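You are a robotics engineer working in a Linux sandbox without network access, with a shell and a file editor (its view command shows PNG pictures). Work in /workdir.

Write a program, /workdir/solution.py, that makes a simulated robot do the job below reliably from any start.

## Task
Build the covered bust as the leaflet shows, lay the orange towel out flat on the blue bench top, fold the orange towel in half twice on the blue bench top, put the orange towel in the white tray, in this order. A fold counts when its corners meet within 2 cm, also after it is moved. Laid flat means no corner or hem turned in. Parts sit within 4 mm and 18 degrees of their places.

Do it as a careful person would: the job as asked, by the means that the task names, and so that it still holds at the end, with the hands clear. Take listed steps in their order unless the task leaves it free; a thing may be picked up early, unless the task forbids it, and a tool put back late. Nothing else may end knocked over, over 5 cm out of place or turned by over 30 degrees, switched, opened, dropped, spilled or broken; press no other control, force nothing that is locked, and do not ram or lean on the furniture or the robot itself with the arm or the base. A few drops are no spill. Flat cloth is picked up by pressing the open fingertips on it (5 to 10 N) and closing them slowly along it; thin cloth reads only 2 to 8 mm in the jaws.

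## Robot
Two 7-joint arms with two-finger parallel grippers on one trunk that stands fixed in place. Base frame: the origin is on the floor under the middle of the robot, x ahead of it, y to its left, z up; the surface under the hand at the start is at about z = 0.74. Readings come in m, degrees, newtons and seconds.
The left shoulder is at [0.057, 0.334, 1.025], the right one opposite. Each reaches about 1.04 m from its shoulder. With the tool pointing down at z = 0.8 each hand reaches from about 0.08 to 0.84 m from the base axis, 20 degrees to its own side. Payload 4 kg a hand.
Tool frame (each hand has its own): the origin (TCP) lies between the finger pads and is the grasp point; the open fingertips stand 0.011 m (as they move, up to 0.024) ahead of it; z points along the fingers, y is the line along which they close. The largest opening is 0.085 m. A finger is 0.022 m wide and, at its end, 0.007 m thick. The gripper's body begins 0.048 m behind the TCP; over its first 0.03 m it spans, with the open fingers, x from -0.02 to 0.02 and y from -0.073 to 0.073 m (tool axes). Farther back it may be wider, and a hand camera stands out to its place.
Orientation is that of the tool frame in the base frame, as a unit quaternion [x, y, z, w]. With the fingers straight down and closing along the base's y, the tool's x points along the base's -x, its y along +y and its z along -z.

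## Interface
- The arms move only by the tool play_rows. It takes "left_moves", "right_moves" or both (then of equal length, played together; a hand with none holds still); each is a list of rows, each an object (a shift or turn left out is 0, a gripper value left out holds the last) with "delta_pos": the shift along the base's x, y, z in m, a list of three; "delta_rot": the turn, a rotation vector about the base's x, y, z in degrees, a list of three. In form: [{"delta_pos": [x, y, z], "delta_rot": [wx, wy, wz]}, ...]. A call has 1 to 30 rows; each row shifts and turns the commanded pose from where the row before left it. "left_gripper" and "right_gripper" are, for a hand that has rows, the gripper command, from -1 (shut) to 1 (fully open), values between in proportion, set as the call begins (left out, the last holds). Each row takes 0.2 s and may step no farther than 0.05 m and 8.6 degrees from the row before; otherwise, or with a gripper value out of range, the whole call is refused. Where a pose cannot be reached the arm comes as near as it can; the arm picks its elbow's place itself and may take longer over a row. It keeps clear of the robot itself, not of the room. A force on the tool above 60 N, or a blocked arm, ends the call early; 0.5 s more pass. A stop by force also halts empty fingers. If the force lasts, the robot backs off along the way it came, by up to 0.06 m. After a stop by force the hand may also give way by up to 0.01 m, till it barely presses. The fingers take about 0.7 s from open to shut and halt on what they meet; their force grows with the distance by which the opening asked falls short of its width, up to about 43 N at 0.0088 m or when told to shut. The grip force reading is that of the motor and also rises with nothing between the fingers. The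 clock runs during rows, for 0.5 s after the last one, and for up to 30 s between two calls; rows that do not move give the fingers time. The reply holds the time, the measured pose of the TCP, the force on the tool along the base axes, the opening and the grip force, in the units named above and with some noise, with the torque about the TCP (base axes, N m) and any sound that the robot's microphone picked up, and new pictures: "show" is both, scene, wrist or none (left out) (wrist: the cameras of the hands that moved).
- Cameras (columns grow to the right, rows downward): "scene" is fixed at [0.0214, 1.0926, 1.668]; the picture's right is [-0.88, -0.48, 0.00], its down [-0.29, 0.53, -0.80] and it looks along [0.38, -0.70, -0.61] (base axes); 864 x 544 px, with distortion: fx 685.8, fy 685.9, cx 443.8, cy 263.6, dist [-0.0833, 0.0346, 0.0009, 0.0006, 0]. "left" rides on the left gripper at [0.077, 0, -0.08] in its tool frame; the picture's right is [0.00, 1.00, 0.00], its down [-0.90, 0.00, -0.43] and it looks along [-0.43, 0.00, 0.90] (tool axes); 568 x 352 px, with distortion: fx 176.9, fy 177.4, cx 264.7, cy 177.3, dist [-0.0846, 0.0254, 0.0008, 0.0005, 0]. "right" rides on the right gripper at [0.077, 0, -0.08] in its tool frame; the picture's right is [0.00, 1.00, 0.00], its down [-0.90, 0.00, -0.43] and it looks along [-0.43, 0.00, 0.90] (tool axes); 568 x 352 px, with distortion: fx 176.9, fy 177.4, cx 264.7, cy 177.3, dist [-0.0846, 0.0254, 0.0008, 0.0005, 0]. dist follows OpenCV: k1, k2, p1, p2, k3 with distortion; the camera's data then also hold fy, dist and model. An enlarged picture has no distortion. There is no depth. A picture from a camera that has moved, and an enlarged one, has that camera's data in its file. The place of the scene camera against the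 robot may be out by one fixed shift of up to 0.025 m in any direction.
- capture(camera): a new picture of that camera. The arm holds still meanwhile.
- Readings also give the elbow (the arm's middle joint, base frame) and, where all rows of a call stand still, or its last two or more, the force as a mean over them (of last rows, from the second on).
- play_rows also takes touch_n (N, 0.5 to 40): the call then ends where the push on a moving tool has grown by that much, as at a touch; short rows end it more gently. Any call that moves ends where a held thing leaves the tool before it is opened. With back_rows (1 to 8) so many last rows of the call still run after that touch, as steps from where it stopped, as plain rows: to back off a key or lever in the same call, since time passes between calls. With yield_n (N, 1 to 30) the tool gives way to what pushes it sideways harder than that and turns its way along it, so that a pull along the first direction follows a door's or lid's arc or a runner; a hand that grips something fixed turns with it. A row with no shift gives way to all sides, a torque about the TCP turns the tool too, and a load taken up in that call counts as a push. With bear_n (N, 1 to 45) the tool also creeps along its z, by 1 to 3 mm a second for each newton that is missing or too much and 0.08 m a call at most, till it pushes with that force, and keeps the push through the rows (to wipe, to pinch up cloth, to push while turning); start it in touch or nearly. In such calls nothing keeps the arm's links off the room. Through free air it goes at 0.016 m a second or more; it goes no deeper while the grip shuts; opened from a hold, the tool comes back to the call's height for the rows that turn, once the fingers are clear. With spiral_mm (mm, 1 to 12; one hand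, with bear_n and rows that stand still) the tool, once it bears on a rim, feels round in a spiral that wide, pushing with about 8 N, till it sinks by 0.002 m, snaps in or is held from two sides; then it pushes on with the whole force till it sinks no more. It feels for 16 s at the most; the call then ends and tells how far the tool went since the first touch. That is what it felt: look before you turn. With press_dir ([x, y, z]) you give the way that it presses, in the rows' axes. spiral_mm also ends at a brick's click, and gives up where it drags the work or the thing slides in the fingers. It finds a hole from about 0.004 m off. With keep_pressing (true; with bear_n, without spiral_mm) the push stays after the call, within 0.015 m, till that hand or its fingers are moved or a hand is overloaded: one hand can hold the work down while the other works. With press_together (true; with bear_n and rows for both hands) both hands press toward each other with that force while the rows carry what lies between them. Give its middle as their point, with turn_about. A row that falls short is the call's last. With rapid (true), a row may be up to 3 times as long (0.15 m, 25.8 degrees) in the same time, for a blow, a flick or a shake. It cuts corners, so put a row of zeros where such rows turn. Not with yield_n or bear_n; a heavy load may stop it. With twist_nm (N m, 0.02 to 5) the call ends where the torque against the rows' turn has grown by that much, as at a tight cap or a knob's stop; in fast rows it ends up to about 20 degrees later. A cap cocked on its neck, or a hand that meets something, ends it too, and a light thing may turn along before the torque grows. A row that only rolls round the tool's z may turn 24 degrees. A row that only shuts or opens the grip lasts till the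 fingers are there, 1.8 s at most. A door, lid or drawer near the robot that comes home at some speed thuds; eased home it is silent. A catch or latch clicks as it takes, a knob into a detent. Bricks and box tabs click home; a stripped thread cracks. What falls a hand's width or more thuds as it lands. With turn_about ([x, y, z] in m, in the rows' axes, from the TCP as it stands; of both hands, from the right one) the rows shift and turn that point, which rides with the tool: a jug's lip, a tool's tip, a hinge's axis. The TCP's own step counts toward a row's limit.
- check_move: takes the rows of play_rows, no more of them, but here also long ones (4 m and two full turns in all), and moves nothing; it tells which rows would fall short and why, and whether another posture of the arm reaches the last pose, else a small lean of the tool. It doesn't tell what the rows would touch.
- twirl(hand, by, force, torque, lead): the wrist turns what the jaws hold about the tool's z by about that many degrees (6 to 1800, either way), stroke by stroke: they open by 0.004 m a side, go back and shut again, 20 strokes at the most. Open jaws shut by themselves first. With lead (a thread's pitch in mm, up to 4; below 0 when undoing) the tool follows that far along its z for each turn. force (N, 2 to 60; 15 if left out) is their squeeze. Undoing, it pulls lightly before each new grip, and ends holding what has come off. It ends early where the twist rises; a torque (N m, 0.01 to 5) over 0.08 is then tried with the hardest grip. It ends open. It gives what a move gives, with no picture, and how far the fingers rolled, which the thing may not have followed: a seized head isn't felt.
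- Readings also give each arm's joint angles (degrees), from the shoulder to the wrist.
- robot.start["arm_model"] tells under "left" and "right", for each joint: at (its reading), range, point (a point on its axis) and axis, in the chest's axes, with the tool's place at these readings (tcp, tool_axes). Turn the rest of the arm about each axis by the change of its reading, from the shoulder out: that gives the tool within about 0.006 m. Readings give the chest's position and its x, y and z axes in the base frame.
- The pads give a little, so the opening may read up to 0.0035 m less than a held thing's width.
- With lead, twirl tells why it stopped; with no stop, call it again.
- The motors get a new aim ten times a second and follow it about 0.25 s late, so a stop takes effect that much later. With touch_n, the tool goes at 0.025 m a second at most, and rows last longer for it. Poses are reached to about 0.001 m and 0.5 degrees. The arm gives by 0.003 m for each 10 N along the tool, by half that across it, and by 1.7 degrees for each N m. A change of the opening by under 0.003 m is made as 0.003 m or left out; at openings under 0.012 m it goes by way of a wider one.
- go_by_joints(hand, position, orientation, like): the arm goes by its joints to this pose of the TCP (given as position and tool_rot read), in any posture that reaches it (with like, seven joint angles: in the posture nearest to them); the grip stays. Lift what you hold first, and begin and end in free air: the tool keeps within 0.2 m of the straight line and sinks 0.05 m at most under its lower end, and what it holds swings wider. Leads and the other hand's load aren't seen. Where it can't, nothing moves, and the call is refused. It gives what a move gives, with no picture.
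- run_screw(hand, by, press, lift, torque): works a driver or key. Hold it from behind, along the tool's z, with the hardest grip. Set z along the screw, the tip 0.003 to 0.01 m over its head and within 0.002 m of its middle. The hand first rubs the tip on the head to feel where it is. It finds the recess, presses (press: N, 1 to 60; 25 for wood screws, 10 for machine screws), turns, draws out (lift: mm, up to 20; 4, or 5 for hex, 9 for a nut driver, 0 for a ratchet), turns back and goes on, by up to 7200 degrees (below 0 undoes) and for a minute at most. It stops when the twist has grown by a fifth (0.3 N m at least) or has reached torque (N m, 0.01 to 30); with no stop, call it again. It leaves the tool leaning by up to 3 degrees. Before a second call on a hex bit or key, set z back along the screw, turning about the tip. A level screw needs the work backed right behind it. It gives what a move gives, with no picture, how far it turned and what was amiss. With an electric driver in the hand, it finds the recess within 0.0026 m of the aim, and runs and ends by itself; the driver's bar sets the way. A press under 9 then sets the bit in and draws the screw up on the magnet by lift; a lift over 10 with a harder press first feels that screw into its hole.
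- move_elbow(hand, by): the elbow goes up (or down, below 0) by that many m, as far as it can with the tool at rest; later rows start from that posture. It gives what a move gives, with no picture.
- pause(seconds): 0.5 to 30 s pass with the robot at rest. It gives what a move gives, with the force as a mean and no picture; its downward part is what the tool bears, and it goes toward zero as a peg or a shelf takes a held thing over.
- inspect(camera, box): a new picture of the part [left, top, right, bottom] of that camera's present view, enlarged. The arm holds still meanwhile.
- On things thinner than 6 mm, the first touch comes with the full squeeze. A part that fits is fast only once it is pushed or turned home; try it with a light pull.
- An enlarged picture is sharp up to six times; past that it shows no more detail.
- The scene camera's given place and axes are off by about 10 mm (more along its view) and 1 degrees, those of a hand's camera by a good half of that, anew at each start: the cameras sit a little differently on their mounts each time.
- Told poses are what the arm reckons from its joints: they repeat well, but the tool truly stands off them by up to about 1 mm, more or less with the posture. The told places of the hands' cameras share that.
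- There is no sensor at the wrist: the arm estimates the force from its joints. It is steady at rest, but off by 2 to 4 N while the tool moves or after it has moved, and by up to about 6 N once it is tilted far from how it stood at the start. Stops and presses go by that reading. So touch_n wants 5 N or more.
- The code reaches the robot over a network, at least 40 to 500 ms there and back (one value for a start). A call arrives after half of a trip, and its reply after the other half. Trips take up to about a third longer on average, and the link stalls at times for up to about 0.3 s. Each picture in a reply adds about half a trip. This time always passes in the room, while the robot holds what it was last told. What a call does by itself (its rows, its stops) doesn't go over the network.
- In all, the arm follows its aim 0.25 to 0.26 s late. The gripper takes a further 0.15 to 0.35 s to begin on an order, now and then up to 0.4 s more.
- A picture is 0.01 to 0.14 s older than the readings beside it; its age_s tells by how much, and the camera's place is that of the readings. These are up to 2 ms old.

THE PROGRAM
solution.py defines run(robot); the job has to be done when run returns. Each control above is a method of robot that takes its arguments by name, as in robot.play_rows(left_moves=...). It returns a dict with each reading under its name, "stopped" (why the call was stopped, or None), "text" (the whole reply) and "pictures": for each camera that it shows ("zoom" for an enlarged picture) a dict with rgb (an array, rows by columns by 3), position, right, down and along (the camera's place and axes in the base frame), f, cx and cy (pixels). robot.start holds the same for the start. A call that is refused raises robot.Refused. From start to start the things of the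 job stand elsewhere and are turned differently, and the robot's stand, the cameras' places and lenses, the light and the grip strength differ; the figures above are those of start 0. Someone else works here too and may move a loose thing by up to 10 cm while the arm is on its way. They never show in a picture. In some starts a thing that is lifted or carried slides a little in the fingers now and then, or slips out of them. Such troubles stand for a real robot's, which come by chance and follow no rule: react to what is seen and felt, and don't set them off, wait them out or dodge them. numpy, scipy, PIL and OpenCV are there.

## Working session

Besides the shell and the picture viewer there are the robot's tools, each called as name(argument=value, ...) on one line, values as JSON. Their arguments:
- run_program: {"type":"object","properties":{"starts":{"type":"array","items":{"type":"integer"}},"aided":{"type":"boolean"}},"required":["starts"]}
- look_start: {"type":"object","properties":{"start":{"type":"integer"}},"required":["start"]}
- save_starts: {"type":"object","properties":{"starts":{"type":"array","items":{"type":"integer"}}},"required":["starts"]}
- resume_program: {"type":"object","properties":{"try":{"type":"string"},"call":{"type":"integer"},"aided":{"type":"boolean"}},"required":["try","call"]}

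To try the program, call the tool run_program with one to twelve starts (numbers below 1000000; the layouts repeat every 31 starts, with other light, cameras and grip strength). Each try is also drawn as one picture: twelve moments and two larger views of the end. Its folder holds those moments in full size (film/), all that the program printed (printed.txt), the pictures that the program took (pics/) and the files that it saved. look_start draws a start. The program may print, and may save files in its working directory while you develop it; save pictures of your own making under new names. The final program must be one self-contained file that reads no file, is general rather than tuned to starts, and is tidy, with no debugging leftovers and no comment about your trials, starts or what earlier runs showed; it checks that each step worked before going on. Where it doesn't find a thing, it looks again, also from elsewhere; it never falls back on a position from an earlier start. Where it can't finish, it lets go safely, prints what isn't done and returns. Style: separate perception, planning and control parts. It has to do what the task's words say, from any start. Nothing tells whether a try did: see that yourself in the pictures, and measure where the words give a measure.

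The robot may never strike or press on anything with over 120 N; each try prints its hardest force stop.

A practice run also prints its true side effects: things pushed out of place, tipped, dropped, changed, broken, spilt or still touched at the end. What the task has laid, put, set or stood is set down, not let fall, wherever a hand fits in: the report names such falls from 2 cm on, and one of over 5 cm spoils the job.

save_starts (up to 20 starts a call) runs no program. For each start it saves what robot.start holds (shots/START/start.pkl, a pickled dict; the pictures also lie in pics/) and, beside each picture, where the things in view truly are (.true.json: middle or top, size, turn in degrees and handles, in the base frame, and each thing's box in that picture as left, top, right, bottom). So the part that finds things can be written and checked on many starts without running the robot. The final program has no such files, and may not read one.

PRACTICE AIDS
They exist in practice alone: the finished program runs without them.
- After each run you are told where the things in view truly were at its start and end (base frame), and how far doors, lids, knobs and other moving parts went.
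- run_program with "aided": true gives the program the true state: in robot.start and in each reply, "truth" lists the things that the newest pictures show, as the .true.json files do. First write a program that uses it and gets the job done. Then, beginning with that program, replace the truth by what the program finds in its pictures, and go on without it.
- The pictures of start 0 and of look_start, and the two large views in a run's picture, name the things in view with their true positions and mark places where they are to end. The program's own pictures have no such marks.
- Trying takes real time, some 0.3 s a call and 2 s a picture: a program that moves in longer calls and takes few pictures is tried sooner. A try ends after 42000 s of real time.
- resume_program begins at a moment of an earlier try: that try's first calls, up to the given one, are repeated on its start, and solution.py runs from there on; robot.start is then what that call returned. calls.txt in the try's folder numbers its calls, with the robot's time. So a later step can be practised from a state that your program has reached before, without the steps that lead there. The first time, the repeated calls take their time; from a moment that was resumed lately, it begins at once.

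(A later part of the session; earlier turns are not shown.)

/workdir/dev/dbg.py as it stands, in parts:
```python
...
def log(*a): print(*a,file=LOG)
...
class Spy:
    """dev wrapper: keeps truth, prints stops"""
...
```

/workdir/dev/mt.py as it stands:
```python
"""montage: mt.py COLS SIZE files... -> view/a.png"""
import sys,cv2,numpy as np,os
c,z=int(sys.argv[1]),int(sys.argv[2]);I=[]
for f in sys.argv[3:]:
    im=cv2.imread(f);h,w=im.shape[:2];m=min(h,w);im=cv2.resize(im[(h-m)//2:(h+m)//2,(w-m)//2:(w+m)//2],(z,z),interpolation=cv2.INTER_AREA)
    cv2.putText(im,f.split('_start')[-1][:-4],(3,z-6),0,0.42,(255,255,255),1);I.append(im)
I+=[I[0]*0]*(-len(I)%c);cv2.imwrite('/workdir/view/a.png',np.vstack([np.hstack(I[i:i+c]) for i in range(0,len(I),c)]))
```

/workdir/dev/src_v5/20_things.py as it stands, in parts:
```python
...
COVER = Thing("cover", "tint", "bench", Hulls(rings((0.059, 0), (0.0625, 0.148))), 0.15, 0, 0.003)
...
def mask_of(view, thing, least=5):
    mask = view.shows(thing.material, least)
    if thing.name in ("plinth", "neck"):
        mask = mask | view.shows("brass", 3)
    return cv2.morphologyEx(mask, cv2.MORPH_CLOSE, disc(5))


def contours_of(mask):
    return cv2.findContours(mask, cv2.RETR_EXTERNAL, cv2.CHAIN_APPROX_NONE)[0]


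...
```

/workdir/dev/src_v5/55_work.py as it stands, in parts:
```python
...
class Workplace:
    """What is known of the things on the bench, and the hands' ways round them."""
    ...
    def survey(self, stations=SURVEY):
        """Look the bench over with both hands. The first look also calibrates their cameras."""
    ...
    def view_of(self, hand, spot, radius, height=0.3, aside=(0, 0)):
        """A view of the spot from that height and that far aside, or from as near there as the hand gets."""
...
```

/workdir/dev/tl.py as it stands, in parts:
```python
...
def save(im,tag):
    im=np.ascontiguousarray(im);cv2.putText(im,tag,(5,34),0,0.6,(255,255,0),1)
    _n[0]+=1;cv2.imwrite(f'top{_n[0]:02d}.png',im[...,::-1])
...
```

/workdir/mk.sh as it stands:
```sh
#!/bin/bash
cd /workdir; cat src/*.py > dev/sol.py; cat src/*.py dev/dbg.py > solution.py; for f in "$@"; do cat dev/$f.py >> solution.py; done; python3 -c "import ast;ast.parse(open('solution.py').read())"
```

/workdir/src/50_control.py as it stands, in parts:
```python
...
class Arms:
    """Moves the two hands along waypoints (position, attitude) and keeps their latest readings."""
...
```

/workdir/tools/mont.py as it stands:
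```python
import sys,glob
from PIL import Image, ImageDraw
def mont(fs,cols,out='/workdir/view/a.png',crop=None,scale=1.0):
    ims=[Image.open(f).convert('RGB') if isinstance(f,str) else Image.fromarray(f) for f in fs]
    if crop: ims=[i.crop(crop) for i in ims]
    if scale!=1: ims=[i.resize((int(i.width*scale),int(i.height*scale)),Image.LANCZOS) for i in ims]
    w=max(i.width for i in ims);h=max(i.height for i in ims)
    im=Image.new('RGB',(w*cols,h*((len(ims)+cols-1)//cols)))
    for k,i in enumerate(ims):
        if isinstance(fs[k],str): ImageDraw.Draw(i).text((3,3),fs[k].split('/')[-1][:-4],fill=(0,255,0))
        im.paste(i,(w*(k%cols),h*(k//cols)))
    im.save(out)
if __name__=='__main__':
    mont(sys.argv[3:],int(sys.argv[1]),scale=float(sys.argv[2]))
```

```bash
cd /workdir; grep -l "LOST\|fallen" runs/*/log.txt | tr '\n' ' '
```

```text
runs/014_start1/log.txt runs/014_start3/log.txt runs/016_start14/log.txt runs/016_start3/log.txt runs/016_start8/log.txt runs/017_start0/log.txt runs/017_start1/log.txt runs/017_start12/log.txt runs/017_start9/log.txt runs/018_start1/log.txt runs/018_start10/log.txt runs/018_start11/log.txt runs/018_start19/log.txt runs/018_start6/log.txt runs/022_start0/log.txt runs/023_start7/log.txt runs/042_start10/log.txt runs/042_start5/log.txt runs/042_start6/log.txt runs/057_start0/log.txt runs/057_start3/log.txt runs/087_start3/log.txt runs/087_start5/log.txt runs/087_start6/log.txt runs/106_start29/log.txt runs/106_start3/log.txt runs/106_start5/log.txt runs/108_start35/log.txt runs/108_start36/log.txt runs/108_start44/log.txt runs/108_start60/log.txt runs/114_start62/log.txt 
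```

```bash
cd /workdir; cat > tools/slips.py <<'EOF'
import glob,re,sys
n=0;lost=0
for f in sorted(glob.glob('runs/*/log.txt')):
    if f<'runs/'+(sys.argv[1] if len(sys.argv)>1 else '016'): continue
    L=open(f).read().split('\n')
    if not any('released' in l or 'LOST' in l for l in L): continue
    n+=1
    out=[]
    for i,l in enumerate(L):
        if 'LOST' in l:
            th=[x for x in L[:i] if ' sight ' in x][-1].split()[3]
            stop=[x for x in L[max(0,i-4):i] if 'STOP' in x]
            row=re.search(r'row (\d+)',stop[-1]).group(1) if stop else '?'
            nxt=[x for x in L[i:] if f' {th} ' in x and ('true-est' in x) and ('sight' in x or 'fallen' in x)]
            res=re.search(r'z (-?\d+).*tilt (\d+)',nxt[0]).groups() if nxt else None
            out.append(f'{th}@row{row}->{res}')
    if out:
        lost+=1
        print(f[5:-8],out,'rightings',sum('righting set' in l for l in L),'FAILED' if any('BUST FAILED' in l for l in L) else '', 'cover done' if any('released cover' in l for l in L) else 'NO COVER')
print(n,lost)
EOF
python3 tools/slips.py 014
```

```text
Traceback (most recent call last):
  File "/workdir/tools/slips.py", line 11, in <module>
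    th=[x for x in L[:i] if ' sight ' in x][-1].split()[3]
       ~~~~~~~~~~~~~~~~~~~~~~~~~~~~~~~~~~~~^^^^
IndexError: list index out of range
```

```bash
cd /workdir; sed -i "s/th=\[x for x in L\[:i\] if ' sight ' in x\]\[-1\].split()\[3\]/th=(['. . . ?']+[x for x in L[:i] if ' sight ' in x])[-1].split()[3]/" tools/slips.py; python3 tools/slips.py 016
```

```text
016_start14 ['cover@row7->None'] rightings 0  NO COVER
016_start3 ["plinth@row17->('0', '0')"] rightings 0  cover done
016_start8 ["plinth@row7->('0', '0')"] rightings 0  cover done
018_start19 ["plinth@row5->('20', '0')"] rightings 3  cover done
018_start6 ["neck@row6->('-6', '94')"] rightings 2  cover done
022_start0 ['cover@row9->None'] rightings 0  NO COVER
023_start7 ["plinth@row18->('20', '24')", 'cover@row6->None'] rightings 1  NO COVER
042_start10 ["neck@row5->('-9', '95')", "cover@row4->('0', '0')"] rightings 1  cover done
042_start6 ['cover@row6->None'] rightings 0  NO COVER
057_start0 ["head@row5->('-19', '96')"] rightings 1  cover done
057_start3 ["neck@row5->('-2', '46')"] rightings 3  NO COVER
087_start3 ["cover@row4->('0', '0')"] rightings 0  cover done
087_start5 ["plinth@row6->('0', '0')"] rightings 0  cover done
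087_start6 ["head@row5->('0', '0')", "cover@row5->('0', '0')"] rightings 0  cover done
106_start3 ['cover@row7->None'] rightings 0 FAILED NO COVER
106_start5 ["plinth@row4->('0', '0')"] rightings 0  cover done
108_start35 ["neck@row5->('-13', '87')"] rightings 1 FAILED NO COVER
108_start44 ["neck@row5->('-6', '94')"] rightings 2 FAILED NO COVER
108_start60 ["plinth@row5->('0', '0')"] rightings 0  cover done
114_start62 ["cover@row4->('0', '0')"] rightings 0  cover done
95 20
```

```bash
cd /workdir; sed -n '205,213p;269,275p' runs/108_start44/calls.txt | cut -c1-420; grep "surveyed" runs/108_start44/log.txt | cut -c1-120 | tail -12; ls runs/108_start44/film; cat dev/runv.py
```

```text
205 310.1 s play_rows
206 313.2 s play_rows
207 314.7 s play_rows
208 316.5 s play_rows
209 318.0 s play_rows
210 322.8 s play_rows
211 325.8 s play_rows
212 327.9 s play_rows
213 329.8 s play_rows
269 413.4 s inspect
270 420.5 s check_move
271 425.4 s play_rows
272 426.9 s play_rows
273 430.5 s play_rows
274 434.4 s go_by_joints
275 436.1 s go_by_joints
#191 t275 surveyed neck true-est [ 77.7 -98.3] z -6 yaw -78.5 tilt 94 | w 85.2 F [0.1, -0.9, 0.2] j7 91
#191 t275 surveyed head true-est [-1.  1.] z 0 yaw 1.2 tilt 0 | w 85.2 F [0.1, -0.9, 0.2] j7 91
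#191 t275 surveyed cover None | w 85.2 F [0.1, -0.9, 0.2] j7 91
#248 t370 surveyed neck true-est [225.2 174.9] z -9 yaw 141.6 tilt 95 | w 85.2 F [0.8, -1.2, -0.5] j7 91
#248 t370 surveyed head true-est [-0.7  1. ] z 0 yaw -0.3 tilt 0 | w 85.2 F [0.8, -1.2, -0.5] j7 91
#248 t370 surveyed cover None | w 85.2 F [0.8, -1.2, -0.5] j7 91
#303 t457 surveyed neck true-est [224.9 174.9] z -9 yaw 141.3 tilt 95 | w 59.2 F [0.4, -2.2, -0.3] j7 91
#303 t457 surveyed head true-est [-1.2  1. ] z 0 yaw -0.3 tilt 0 | w 59.2 F [0.4, -2.2, -0.3] j7 91
#303 t457 surveyed cover None | w 59.2 F [0.4, -2.2, -0.3] j7 91
#358 t544 surveyed neck true-est [224.3 167.8] z -9 yaw 172.7 tilt 95 | w 58.4 F [-0.1, -1.0, 0.1] j7 91
#358 t544 surveyed head true-est [-0.8  0.8] z 0 yaw -0.3 tilt 0 | w 58.4 F [-0.1, -1.0, 0.1] j7 91
#358 t544 surveyed cover None | w 58.4 F [-0.1, -1.0, 0.1] j7 91
00_0s.png
01_42s.png
02_95s.png
03_141s.png
04_229s.png
05_323s.png
06_525s.png
07_729s.png
08_901s.png
09_1058s.png
10_1304s.png
11_1482s.png
import sys,json,glob,os,pickle;sys.path[:0]=['/workdir/dev','/workdir/tools']
import sol
sol.debug=lambda *a,**k:None
from sol import *
from mont import mont
from PIL import Image
def pic(f):
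    j=json.load(open(f[:-4]+'.json'));j['rgb']=np.array(Image.open(f).convert('RGB'))
    for k in('position','right','down','along'): j[k]=np.array(j[k])
    return j
class Run:
    def __init__(s,d):
        s.d=d='/workdir/runs/'+d;s.files=sorted(glob.glob(d+'/pics/*_zoom.png'))
        c=d+'/cal.pkl'
        if not os.path.exists(c):
            P=[pic(f) for f in s.files[:48]];S={h:[P[8*i+4*k:8*i+4*k+4] for i in range(6)] for k,h in enumerate(SIDE)}
            pickle.dump(({h:fit_mount(S[h]) for h in SIDE},{h:find_bench_tone(sum(S[h],[])) for h in SIDE}),open(c,'wb'))
        s.mount,s.tone=pickle.load(open(c,'rb'))
    def view(s,n,h='left'): return View(pic(f'{s.d}/pics/{n:03d}_zoom.png'),s.mount[h],s.tone[h])
    def survey(s): return [View(pic(f),s.mount[h],s.tone[h]) for i,f in enumerate(s.files[:48]) for h in [list(SIDE)[i//4%2]]]
```

```bash
cd /workdir; grep "surveyed cover\|surveyed stand" runs/108_start44/log.txt | cut -c1-120; python3 dev/mt.py 2 640 runs/108_start44/film/03_141s.png runs/108_start44/film/04_229s.png runs/108_start44/film/05_323s.png runs/108_start44/film/06_525s.png
```

```text
#58 t58 surveyed stand true-est [-0.5  1. ] z 0 yaw 90.0 tilt 0 | w 85.2 F [1.4, -0.2, -0.8] j7 88
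#58 t58 surveyed cover true-est [-0.9  3.7] z 0 yaw 0.0 tilt 0 | w 85.2 F [1.4, -0.2, -0.8] j7 88
#125 t166 surveyed cover None | w 85.2 F [0.7, -1.5, -0.1] j7 90
#191 t275 surveyed cover None | w 85.2 F [0.1, -0.9, 0.2] j7 91
#248 t370 surveyed cover None | w 85.2 F [0.8, -1.2, -0.5] j7 91
#303 t457 surveyed cover None | w 59.2 F [0.4, -2.2, -0.3] j7 91
#358 t544 surveyed cover None | w 58.4 F [-0.1, -1.0, 0.1] j7 91
```

View /workdir/view/a.png

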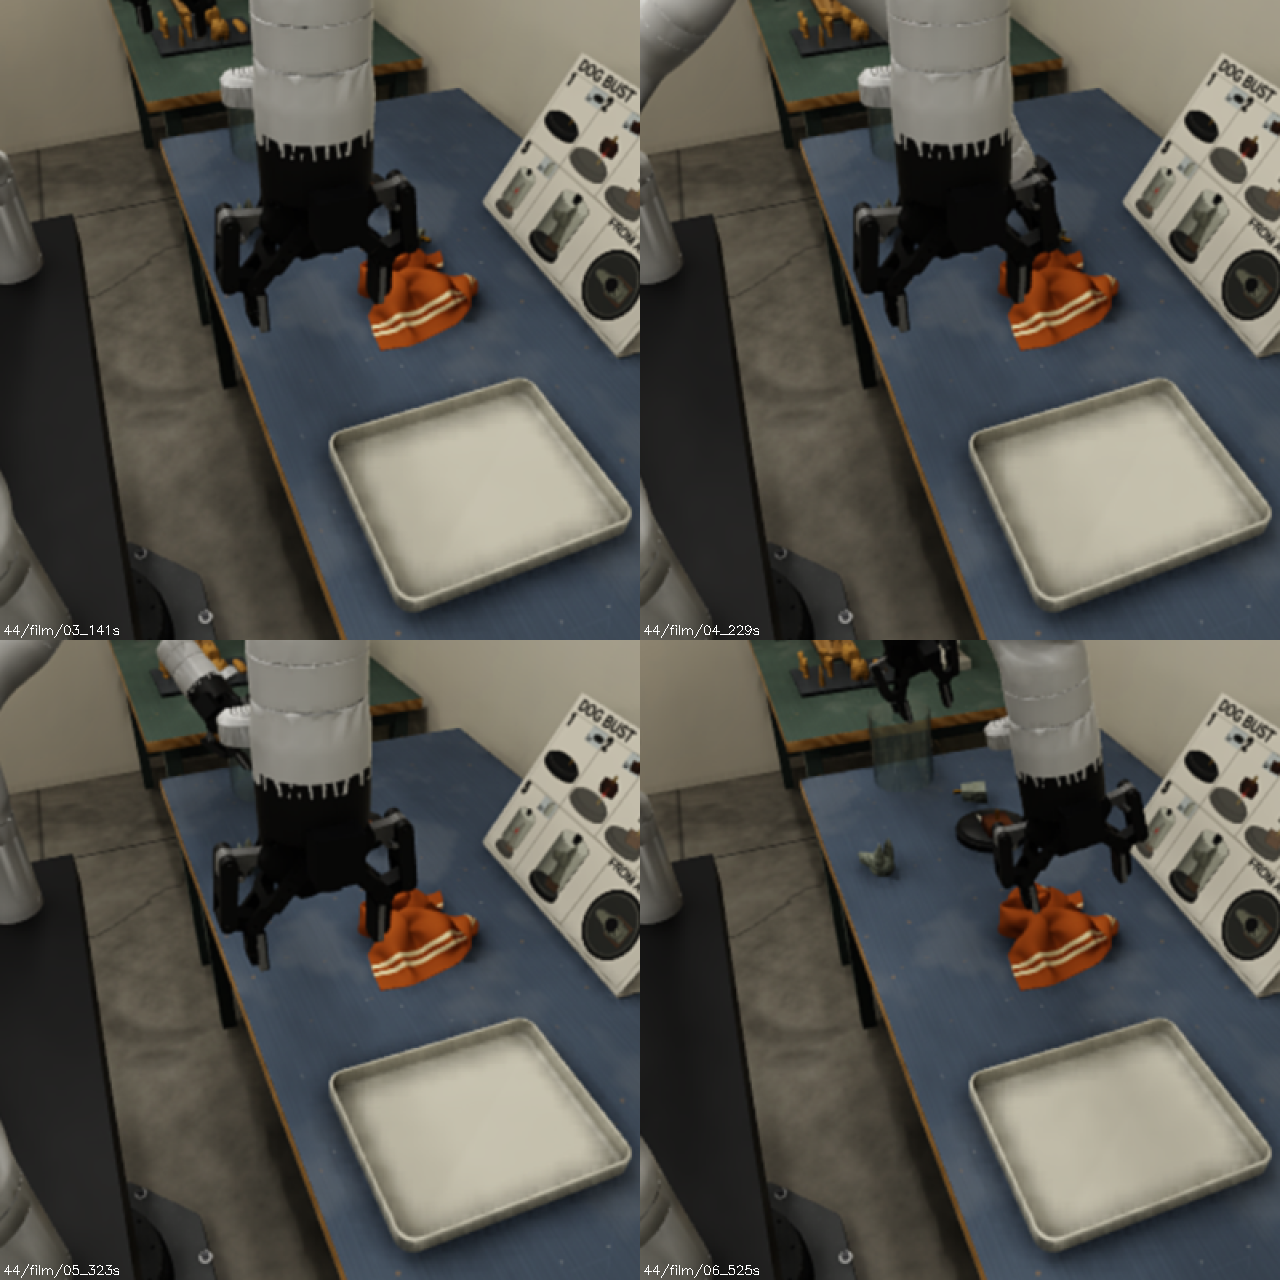

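```bash
cd /workdir; for r in 106_start3 022_start0 023_start7 042_start6 016_start14; do echo == $r; ls runs/$r | grep -v "^top\|^s[0-9]\|^x[0-9]" | tr '\n' ' '; echo; grep -n -B6 -A3 "LOST" runs/$r/log.txt | grep -A9 "sight cover\|grasp" | cut -c1-170 | tail -10; done; grep -h "carried True" runs/114_*/log.txt | awk '{print $7,$9,$10,$11}' | sort -n | head -12
```

```text
== 106_start3
calls.txt film film.png log.txt pics printed.txt solution.py state.pkl 
52-#121 t174 sight cover true-est [ 1.2 -0.4] z 0 yaw 0.0 tilt 0 | w 85.2 F [0.4, 0.3, 0.0] j7 -68
53-#121 t174 grasp [30.  0.  0.] gap 0.136 | w 85.2 F [0.4, 0.3, 0.0] j7 -68
54-#124 t183 bare cover 0.00 | w 60.0 F [0.2, 2.1, 0.5] j7 157
55-#127 t188 gripped | w 27.5 F [1.0, -0.2, 3.0] j7 158
56-  STOP 190.3 stopped in row 7 (left hand): the held thing left the tool
57-#128 t190 carried False | w 0.0 F [1.2, 1.8, 0.0] j7 156
58:#128 t190 LOST | w 0.0 F [1.2, 1.8, 0.0] j7 156
59-#131 t195 sight stand true-est [0.9 0.6] z 0 yaw 90.0 tilt 0 | w 85.2 F [0.4, -0.5, 0.4] j7 131
60-#131 t195 nose None | w 85.2 F [0.4, -0.5, 0.4] j7 131
61-#131 t195 seated head 1.00 | w 85.2 F [0.4, -0.5, 0.4] j7 131
== 022_start0
calls.txt film.png log.txt printed.txt solution.py 
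56-#121 t177 grasp [45.  0.  0.] gap 0.093 | w 84.8 F [-1.0, -0.5, 0.7] j7 92
57-#123 t181 bare cover 0.00 | w 60.1 F [0.0, -1.1, -0.3] j7 138
58-#126 t187 gripped | w 27.7 F [-0.4, -1.2, 1.2] j7 137
59-  STOP 189.3 stopped in row 9 (left hand): the held thing left the tool
60-#127 t189 travel short (array([0.7, 0.3, 1.1]), array([44.,  0.,  0.])) (array([0.7, 0.5, 1.1]), array([44.9,  1.7,  0.4])) [-19.5, 50.3, -34.6, 24.9, 27.7, 106.5, 140
61-#127 t189 carried False | w 0.0 F [-0.3, 0.8, 1.4] j7 140
62:#127 t189 LOST | w 0.0 F [-0.3, 0.8, 1.4] j7 140
63-#130 t194 sight stand true-est [ 0.5 -0.3] z 0 yaw 90.0 tilt 0 | w 85.1 F [-0.5, -1.1, 1.3] j7 128
64-#130 t194 nose None | w 85.1 F [-0.5, -1.1, 1.3] j7 128
65-#130 t194 seated head 1.00 | w 85.1 F [-0.5, -1.1, 1.3] j7 128
== 023_start7
calls.txt film.png log.txt printed.txt solution.py 
85-#190 t324 grasp [45.  0.  0.] gap 0.136 | w 85.1 F [-0.2, -0.8, 0.8] j7 132
86-#192 t328 bare cover 0.00 | w 59.9 F [-0.4, -0.9, -0.4] j7 166
87-#195 t334 gripped | w 27.5 F [-0.6, -0.7, 2.7] j7 166
88-  STOP 336.2 stopped in row 6 (left hand): the held thing left the tool
89-#196 t336 travel short (array([0.6, 0.3, 1.1]), array([44.,  0.,  0.])) (array([0.5, 0.5, 1. ]), array([45. , -0.1,  0.1])) [-22.3, 23.1, 8.1, 78.6, -3.0, 78.7, 165.4]
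90-#196 t336 carried False | w 0.0 F [-0.8, -1.1, -0.8] j7 165
91:#196 t336 LOST | w 0.0 F [-0.8, -1.1, -0.8] j7 165
92-#199 t342 sight stand true-est [1.1 2.7] z 0 yaw 90.0 tilt 0 | w 84.8 F [-0.8, -0.5, 1.4] j7 143
93-#199 t342 nose None | w 84.8 F [-0.8, -0.5, 1.4] j7 143
94-#199 t342 seated head 1.00 | w 84.8 F [-0.8, -0.5, 1.4] j7 143
== 042_start6
calls.txt film.png log.txt printed.txt solution.py 
53-#116 t176 grasp [30.  10.4  6. ] gap 0.132 | w 85.1 F [0.7, 1.3, -0.2] j7 91
54-#118 t181 bare cover 0.00 | w 60.1 F [1.1, -0.2, -0.2] j7 152
55-#121 t187 gripped | w 27.7 F [1.2, 0.9, 0.8] j7 151
56-  STOP 189.0 stopped in row 6 (left hand): the held thing left the tool
57-#122 t189 travel short (array([0.7, 0.3, 1.1]), array([28.9, 10.5,  5.8])) (array([0.7, 0.5, 1. ]), array([29.9, 12.4,  6.2])) [-15.4, 48.6, -18.5, 36.4, 19.1, 83.5, 1
58-#122 t189 carried False | w 0.0 F [0.8, -0.4, 0.8] j7 154
59:#122 t189 LOST | w 0.0 F [0.8, -0.4, 0.8] j7 154
60-#125 t193 sight stand true-est [0.7 1.8] z 0 yaw 90.0 tilt 0 | w 85.1 F [1.3, -0.9, 1.0] j7 146
61-#125 t193 nose None | w 85.1 F [1.3, -0.9, 1.0] j7 146
62-#125 t193 seated head 1.00 | w 85.1 F [1.3, -0.9, 1.0] j7 146
== 016_start14
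calls.txt film.png log.txt printed.txt solution.py 
65-#126 t163 grasp [30.  10.4  6. ] gap 0.136 | w 85.1 F [0.2, 0.0, 0.3] j7 67
66-#128 t168 knob cover true-est [-4.3 -2.1] z 0 yaw 0.0 tilt 0 | w 60.0 F [-1.4, 1.5, 2.5] j7 145
67-#131 t174 gripped | w 27.6 F [0.0, 0.7, 1.5] j7 144
68-  STOP 175.7 stopped in row 7 (left hand): the held thing left the tool
69-#132 t176 travel short (array([0.7, 0.2, 1.1]), array([29. , 10.5,  5.8])) (array([0.8, 0.3, 1.1]), array([29.9, 19.1,  6.1])) [-1.3, 50.1, -12.2, 26.0, 17.0, 85.6, 14
70-#132 t176 carried False | w 0.0 F [0.1, 1.9, 1.5] j7 147
71:#132 t176 LOST | w 0.0 F [0.1, 1.9, 1.5] j7 147
72-#135 t181 sight stand true-est [-1.9  0.6] z 0 yaw 90.0 tilt 0 | w 85.1 F [0.0, 0.1, 1.4] j7 82
73-#135 t181 nose None | w 85.1 F [0.0, 0.1, 1.4] j7 82
74-#135 t181 seated head 1.00 | w 85.1 F [0.0, 0.1, 1.4] j7 82
27.5 [-0.6, 1.1, -2.7]
27.5 [-1.5, -0.5, -2.5]
27.5 [1.3, 0.3, -3.3]
27.6 [-0.1, 1.0, -1.8]
27.6 [-0.3, -0.4, -3.4]
27.6 [-0.8, -0.5, -4.0]
27.6 [1.2, 0.7, -2.4]
27.6 [1.3, 0.0, -2.4]
27.7 [0.4, 1.0, -5.8]
27.7 [0.7, 2.0, -2.1]
27.7 [1.4, -0.3, -2.8]
27.7 [1.5, 1.1, -1.9]
```

```bash
cd /workdir; cat src/10_camera.py | sed -n 1,100p; cat > dev/g1.py <<'EOF'

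def run(robot):
    S=Spy(robot);A=G['arms']=Arms(S);P=Workplace(A);P.survey()
    t=TRUTH['clear dust cover'];log(t);spot=np.array(t['centre'][:2]);log(P.poses,TRUTH['blue bench top_top'])
    vs=[P.view_of('left',spot,0.14,0.34,a) for a in ((0,0),(-0.13,0),(0,0.13),(0,-0.13))]
    pickle.dump(([v.picture for v in vs],[v.picture for v in P.plan.views],A.mount,A.bench_tone,t),open('cov.pkl','wb'))
    for i,v in enumerate(vs):
        im=v.rgb.copy();cv2.drawContours(im,contours_of(mask_of(v,COVER)),-1,(255,0,0),1);save(im,f'v{i}')
    save(S.capture(camera='scene')['pictures']['scene']['rgb'],'scene')
EOF
./mk.sh x g1
```

```text
# ======================================================================================
# Perception: cameras
# ======================================================================================

CAMERA_PLACE = np.array([0.077, 0.0, -0.08])
CAMERA_AXES = np.array([[0.0, -0.903, -0.43], [1.0, 0.0, 0.0], [0.0, -0.43, 0.903]])

# Tests on redness, yellowness and lightness against the bench top.
MATERIALS = {
    "bench": lambda red, yellow, light: (yellow < 0.06) & (red < 0.06),
    "clear": lambda red, yellow, light: (yellow < 0.17) & (red < 0.08),
    "tint": lambda red, yellow, light: (yellow - red > 0.055) & (red < 0.07) & (yellow < 0.22),
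    "stone": lambda red, yellow, light: ((yellow - red > 0.105) & (yellow > 0.17) & (red > 0.05) & (red < 0.3)
                                         & (light > -1.0)),
    "black": lambda red, yellow, light: (red > 0.08) & (red < 0.3) & (yellow - red < 0.14) & (light < 0.1),
    "white": lambda red, yellow, light: (red > 0.08) & (red < 0.3) & (yellow - red < 0.14) & (light > 0.4),
    "wood": lambda red, yellow, light: (red > 0.3) & (yellow < 0.9) & (yellow - red < 0.2),
    "brass": lambda red, yellow, light: (yellow > 0.7) & (red < 0.6 * yellow),
    "orange": lambda red, yellow, light: (red > 0.6) & (yellow > 0.8),
    "cloth": lambda red, yellow, light: (red > 0.43) & (yellow > 0.42),
    "stripe": lambda red, yellow, light: (red <= 0.43) & (yellow > 0.2) & (light > 0.1),
}


def disc(width):
    return cv2.getStructuringElement(cv2.MORPH_ELLIPSE, (width, width))


class View:
    """An enlarged picture of a hand camera, corrected for the camera's seat on its mount and its colour cast."""

    def __init__(self, picture, mount, bench_tone=0.0):
        self.picture, self.bench_tone = picture, bench_tone
        self.rgb = np.ascontiguousarray(picture["rgb"], np.uint8)
        self.f = picture["f"]
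        self.middle = np.array([picture["cx"], picture["cy"]])
        told = np.stack([picture["right"], picture["down"], picture["along"]], axis=1)
        self.origin = np.asarray(picture["position"]) + told @ mount[:3]
        self.axes = told @ Rotation.from_rotvec(mount[3:]).as_matrix()

    @cached_property
    def tone(self):
        """Logarithms of red over green, green over blue and brightness, each less the bench's."""
        red, green, blue = np.log(cv2.GaussianBlur(self.rgb.astype(np.float32), (0, 0), 1.2) + 3).transpose(2, 0, 1)
        return np.dstack([red - green, green - blue, green]) - np.float32(self.bench_tone)

    def shows(self, material, least=5):
        """Mask of the patches of that material that are at least so many pixels wide."""
        mask = MATERIALS[material](*self.tone.transpose(2, 0, 1)).astype(np.uint8)
        return cv2.morphologyEx(mask, cv2.MORPH_OPEN, disc(least))

    def project(self, points):
        local = (np.asarray(points) - self.origin) @ self.axes
        return local[..., :2] / np.maximum(local[..., 2:], 1e-3) * self.f + self.middle

    def rays(self, pixels):
        flat = (np.asarray(pixels) - self.middle) / self.f
        rays = np.concatenate([flat, np.ones_like(flat[..., :1])], axis=-1) @ self.axes.T
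        return rays / np.linalg.norm(rays, axis=-1, keepdims=True)

    def sample(self, spots, height=0.0):
        """The colours at rows of spots on the level so high over the bench."""
        pixels = self.project(np.insert(spots, 2, BENCH_Z + height, axis=-1)).astype(np.float32)
        return cv2.remap(self.rgb.astype(np.float32), pixels, None, cv2.INTER_LINEAR)

    def pixel_size(self, point):
        return (point - self.origin) @ self.axes[:, 2] / self.f

    def on_level(self, pixels, height=0.0):
        """Where the pixels' rays meet the level so high over the bench."""
        rays = self.rays(pixels)
        return self.origin[:2] + rays[..., :2] * (BENCH_Z + height - self.origin[2]) / rays[..., 2:]


def find_bench_tone(pictures):
    """The commonest tone among the bluer pixels, which is that of the bench top."""
    tones = np.concatenate([View(picture, np.zeros(6)).tone[::6, ::6].reshape(-1, 3) for picture in pictures])
    blueness = -tones[:, :2].sum(axis=1)
    return np.median(tones[blueness > np.percentile(blueness, 85) - 0.08], axis=0)


def find_specks(rgb):
    """Pixels of the small light marks on a plain surface."""
    plain = cv2.medianBlur(rgb, 21).astype(np.float32)
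    window = np.ones((15, 15), np.uint8)
    spread = (cv2.dilate(plain, window) - cv2.erode(plain, window)) / (plain + 15)
    even = spread.max(axis=2) < 0.16
    if not even.any():
        return np.zeros((0, 2))
    lift = (cv2.GaussianBlur(rgb[..., 0].astype(np.float32), (0, 0), 1.0) - plain[..., 0]) / (plain[..., 0] + 15)
    limit = max(0.09, 7 * np.median(np.abs(lift[even])))
    count, labels, stats, _ = cv2.connectedComponentsWithStats((lift > limit).astype(np.uint8))
    specks = []
    for label in range(1, count):
        left, top, width, height, area = stats[label]
        if not 3 <= area <= 200 or max(width, height) > 20:
            continue
        v, u = np.nonzero(labels[top:top + height, left:left + width] == label)
        v, u = v + top, u + left
```

resume_program(try="106_start3", call=128, aided=true)

```text
start 3: the program ran to its end; ended at 250 s after 71 calls; force stops 0; side effects: none; picture: runs/115_start3/film.png
truly, at the start (base frame, m): walnut plinth middle [0.504, 0.395, 0.761], turned -114.0 degrees; grey bust neck middle [0.469, 0.294, 0.772], turned 137.0 degrees; grey bust head middle [0.494, 0.187, 0.773], turned 116.0 degrees; clear dust cover middle [0.636, 0.362, 0.825], turned -97.0 degrees; orange towel middle [0.568, -0.152, 0.757], its own corners [[0.524, -0.119, 0.741], [0.623, -0.063, 0.752], [0.652, -0.154, 0.789], [0.509, -0.29, 0.741]], 34% lying open; blue bench top top [0.72, -0.1, 0.74], turned -90.0 degrees; white tray top [0.56, -0.47, 0.744], turned -90.0 degrees; bust stand middle [0.665, 0.19, 0.757], turned -90.0 degrees; white tray middle [0.56, -0.47, 0.755], turned -90.0 degrees; leaflet middle [0.859, -0.215, 0.873], turned -96.0 degrees
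truly, at the end (base frame, m): walnut plinth middle [0.665, 0.168, 0.781], turned 180.0 degrees; grey bust neck middle [0.665, 0.173, 0.814], turned -90.0 degrees; grey bust head middle [0.664, 0.198, 0.863], turned -90.0 degrees; clear dust cover middle [0.761, 0.499, 0.804], turned -15.0 degrees; orange towel middle [0.568, -0.152, 0.757], its own corners [[0.524, -0.119, 0.741], [0.623, -0.063, 0.752], [0.652, -0.154, 0.789], [0.509, -0.29, 0.741]], 34% lying open; blue bench top top [0.72, -0.1, 0.74], turned -90.0 degrees; white tray top [0.56, -0.47, 0.744], turned -90.0 degrees; bust stand middle [0.665, 0.19, 0.757], turned -90.0 degrees; white tray middle [0.56, -0.47, 0.755], turned -90.0 degrees
```

```bash
cd /workdir; cut -c1-600 runs/115_start3/log.txt | tail -3; python3 dev/mt.py 3 520 runs/115_start3/x0*.png
```

```text
#62 t228 surveyed cover None | w 0.0 F [1.3, 1.5, 1.1] j7 90
{'name': 'clear dust cover', 'centre': [0.761, 0.499, 0.804], 'size': [0.129, 0.129, 0.17], 'yaw': -15.0, 'tilt': 91, 'foot_top_z': [0.727, 0.88]}
{Thing(name='stand', material='black', backdrop='clear', solid=<<run_path>.Hulls object at 0x7f8495f50590>, height=0.02, period=0, tolerance=0.003): array([0.7, 0.2, 0. ]), Thing(name='plinth', material='wood', backdrop='clear', solid=<<run_path>.Hulls object at 0x7f84969f2ad0>, height=0.022, period=90, tolerance=0.0015): None, Thing(name='neck', material='stone', backdrop='clear', solid=<<run_path>.Hulls object at 0x7f8496987ce0>, height=0.048, period=360, tolerance=0.0016): None, Thing(name='head', material='stone', backdrop='clear', solid=<<run_path>.Balls object at 0x7f8495f501a0>, height=
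```

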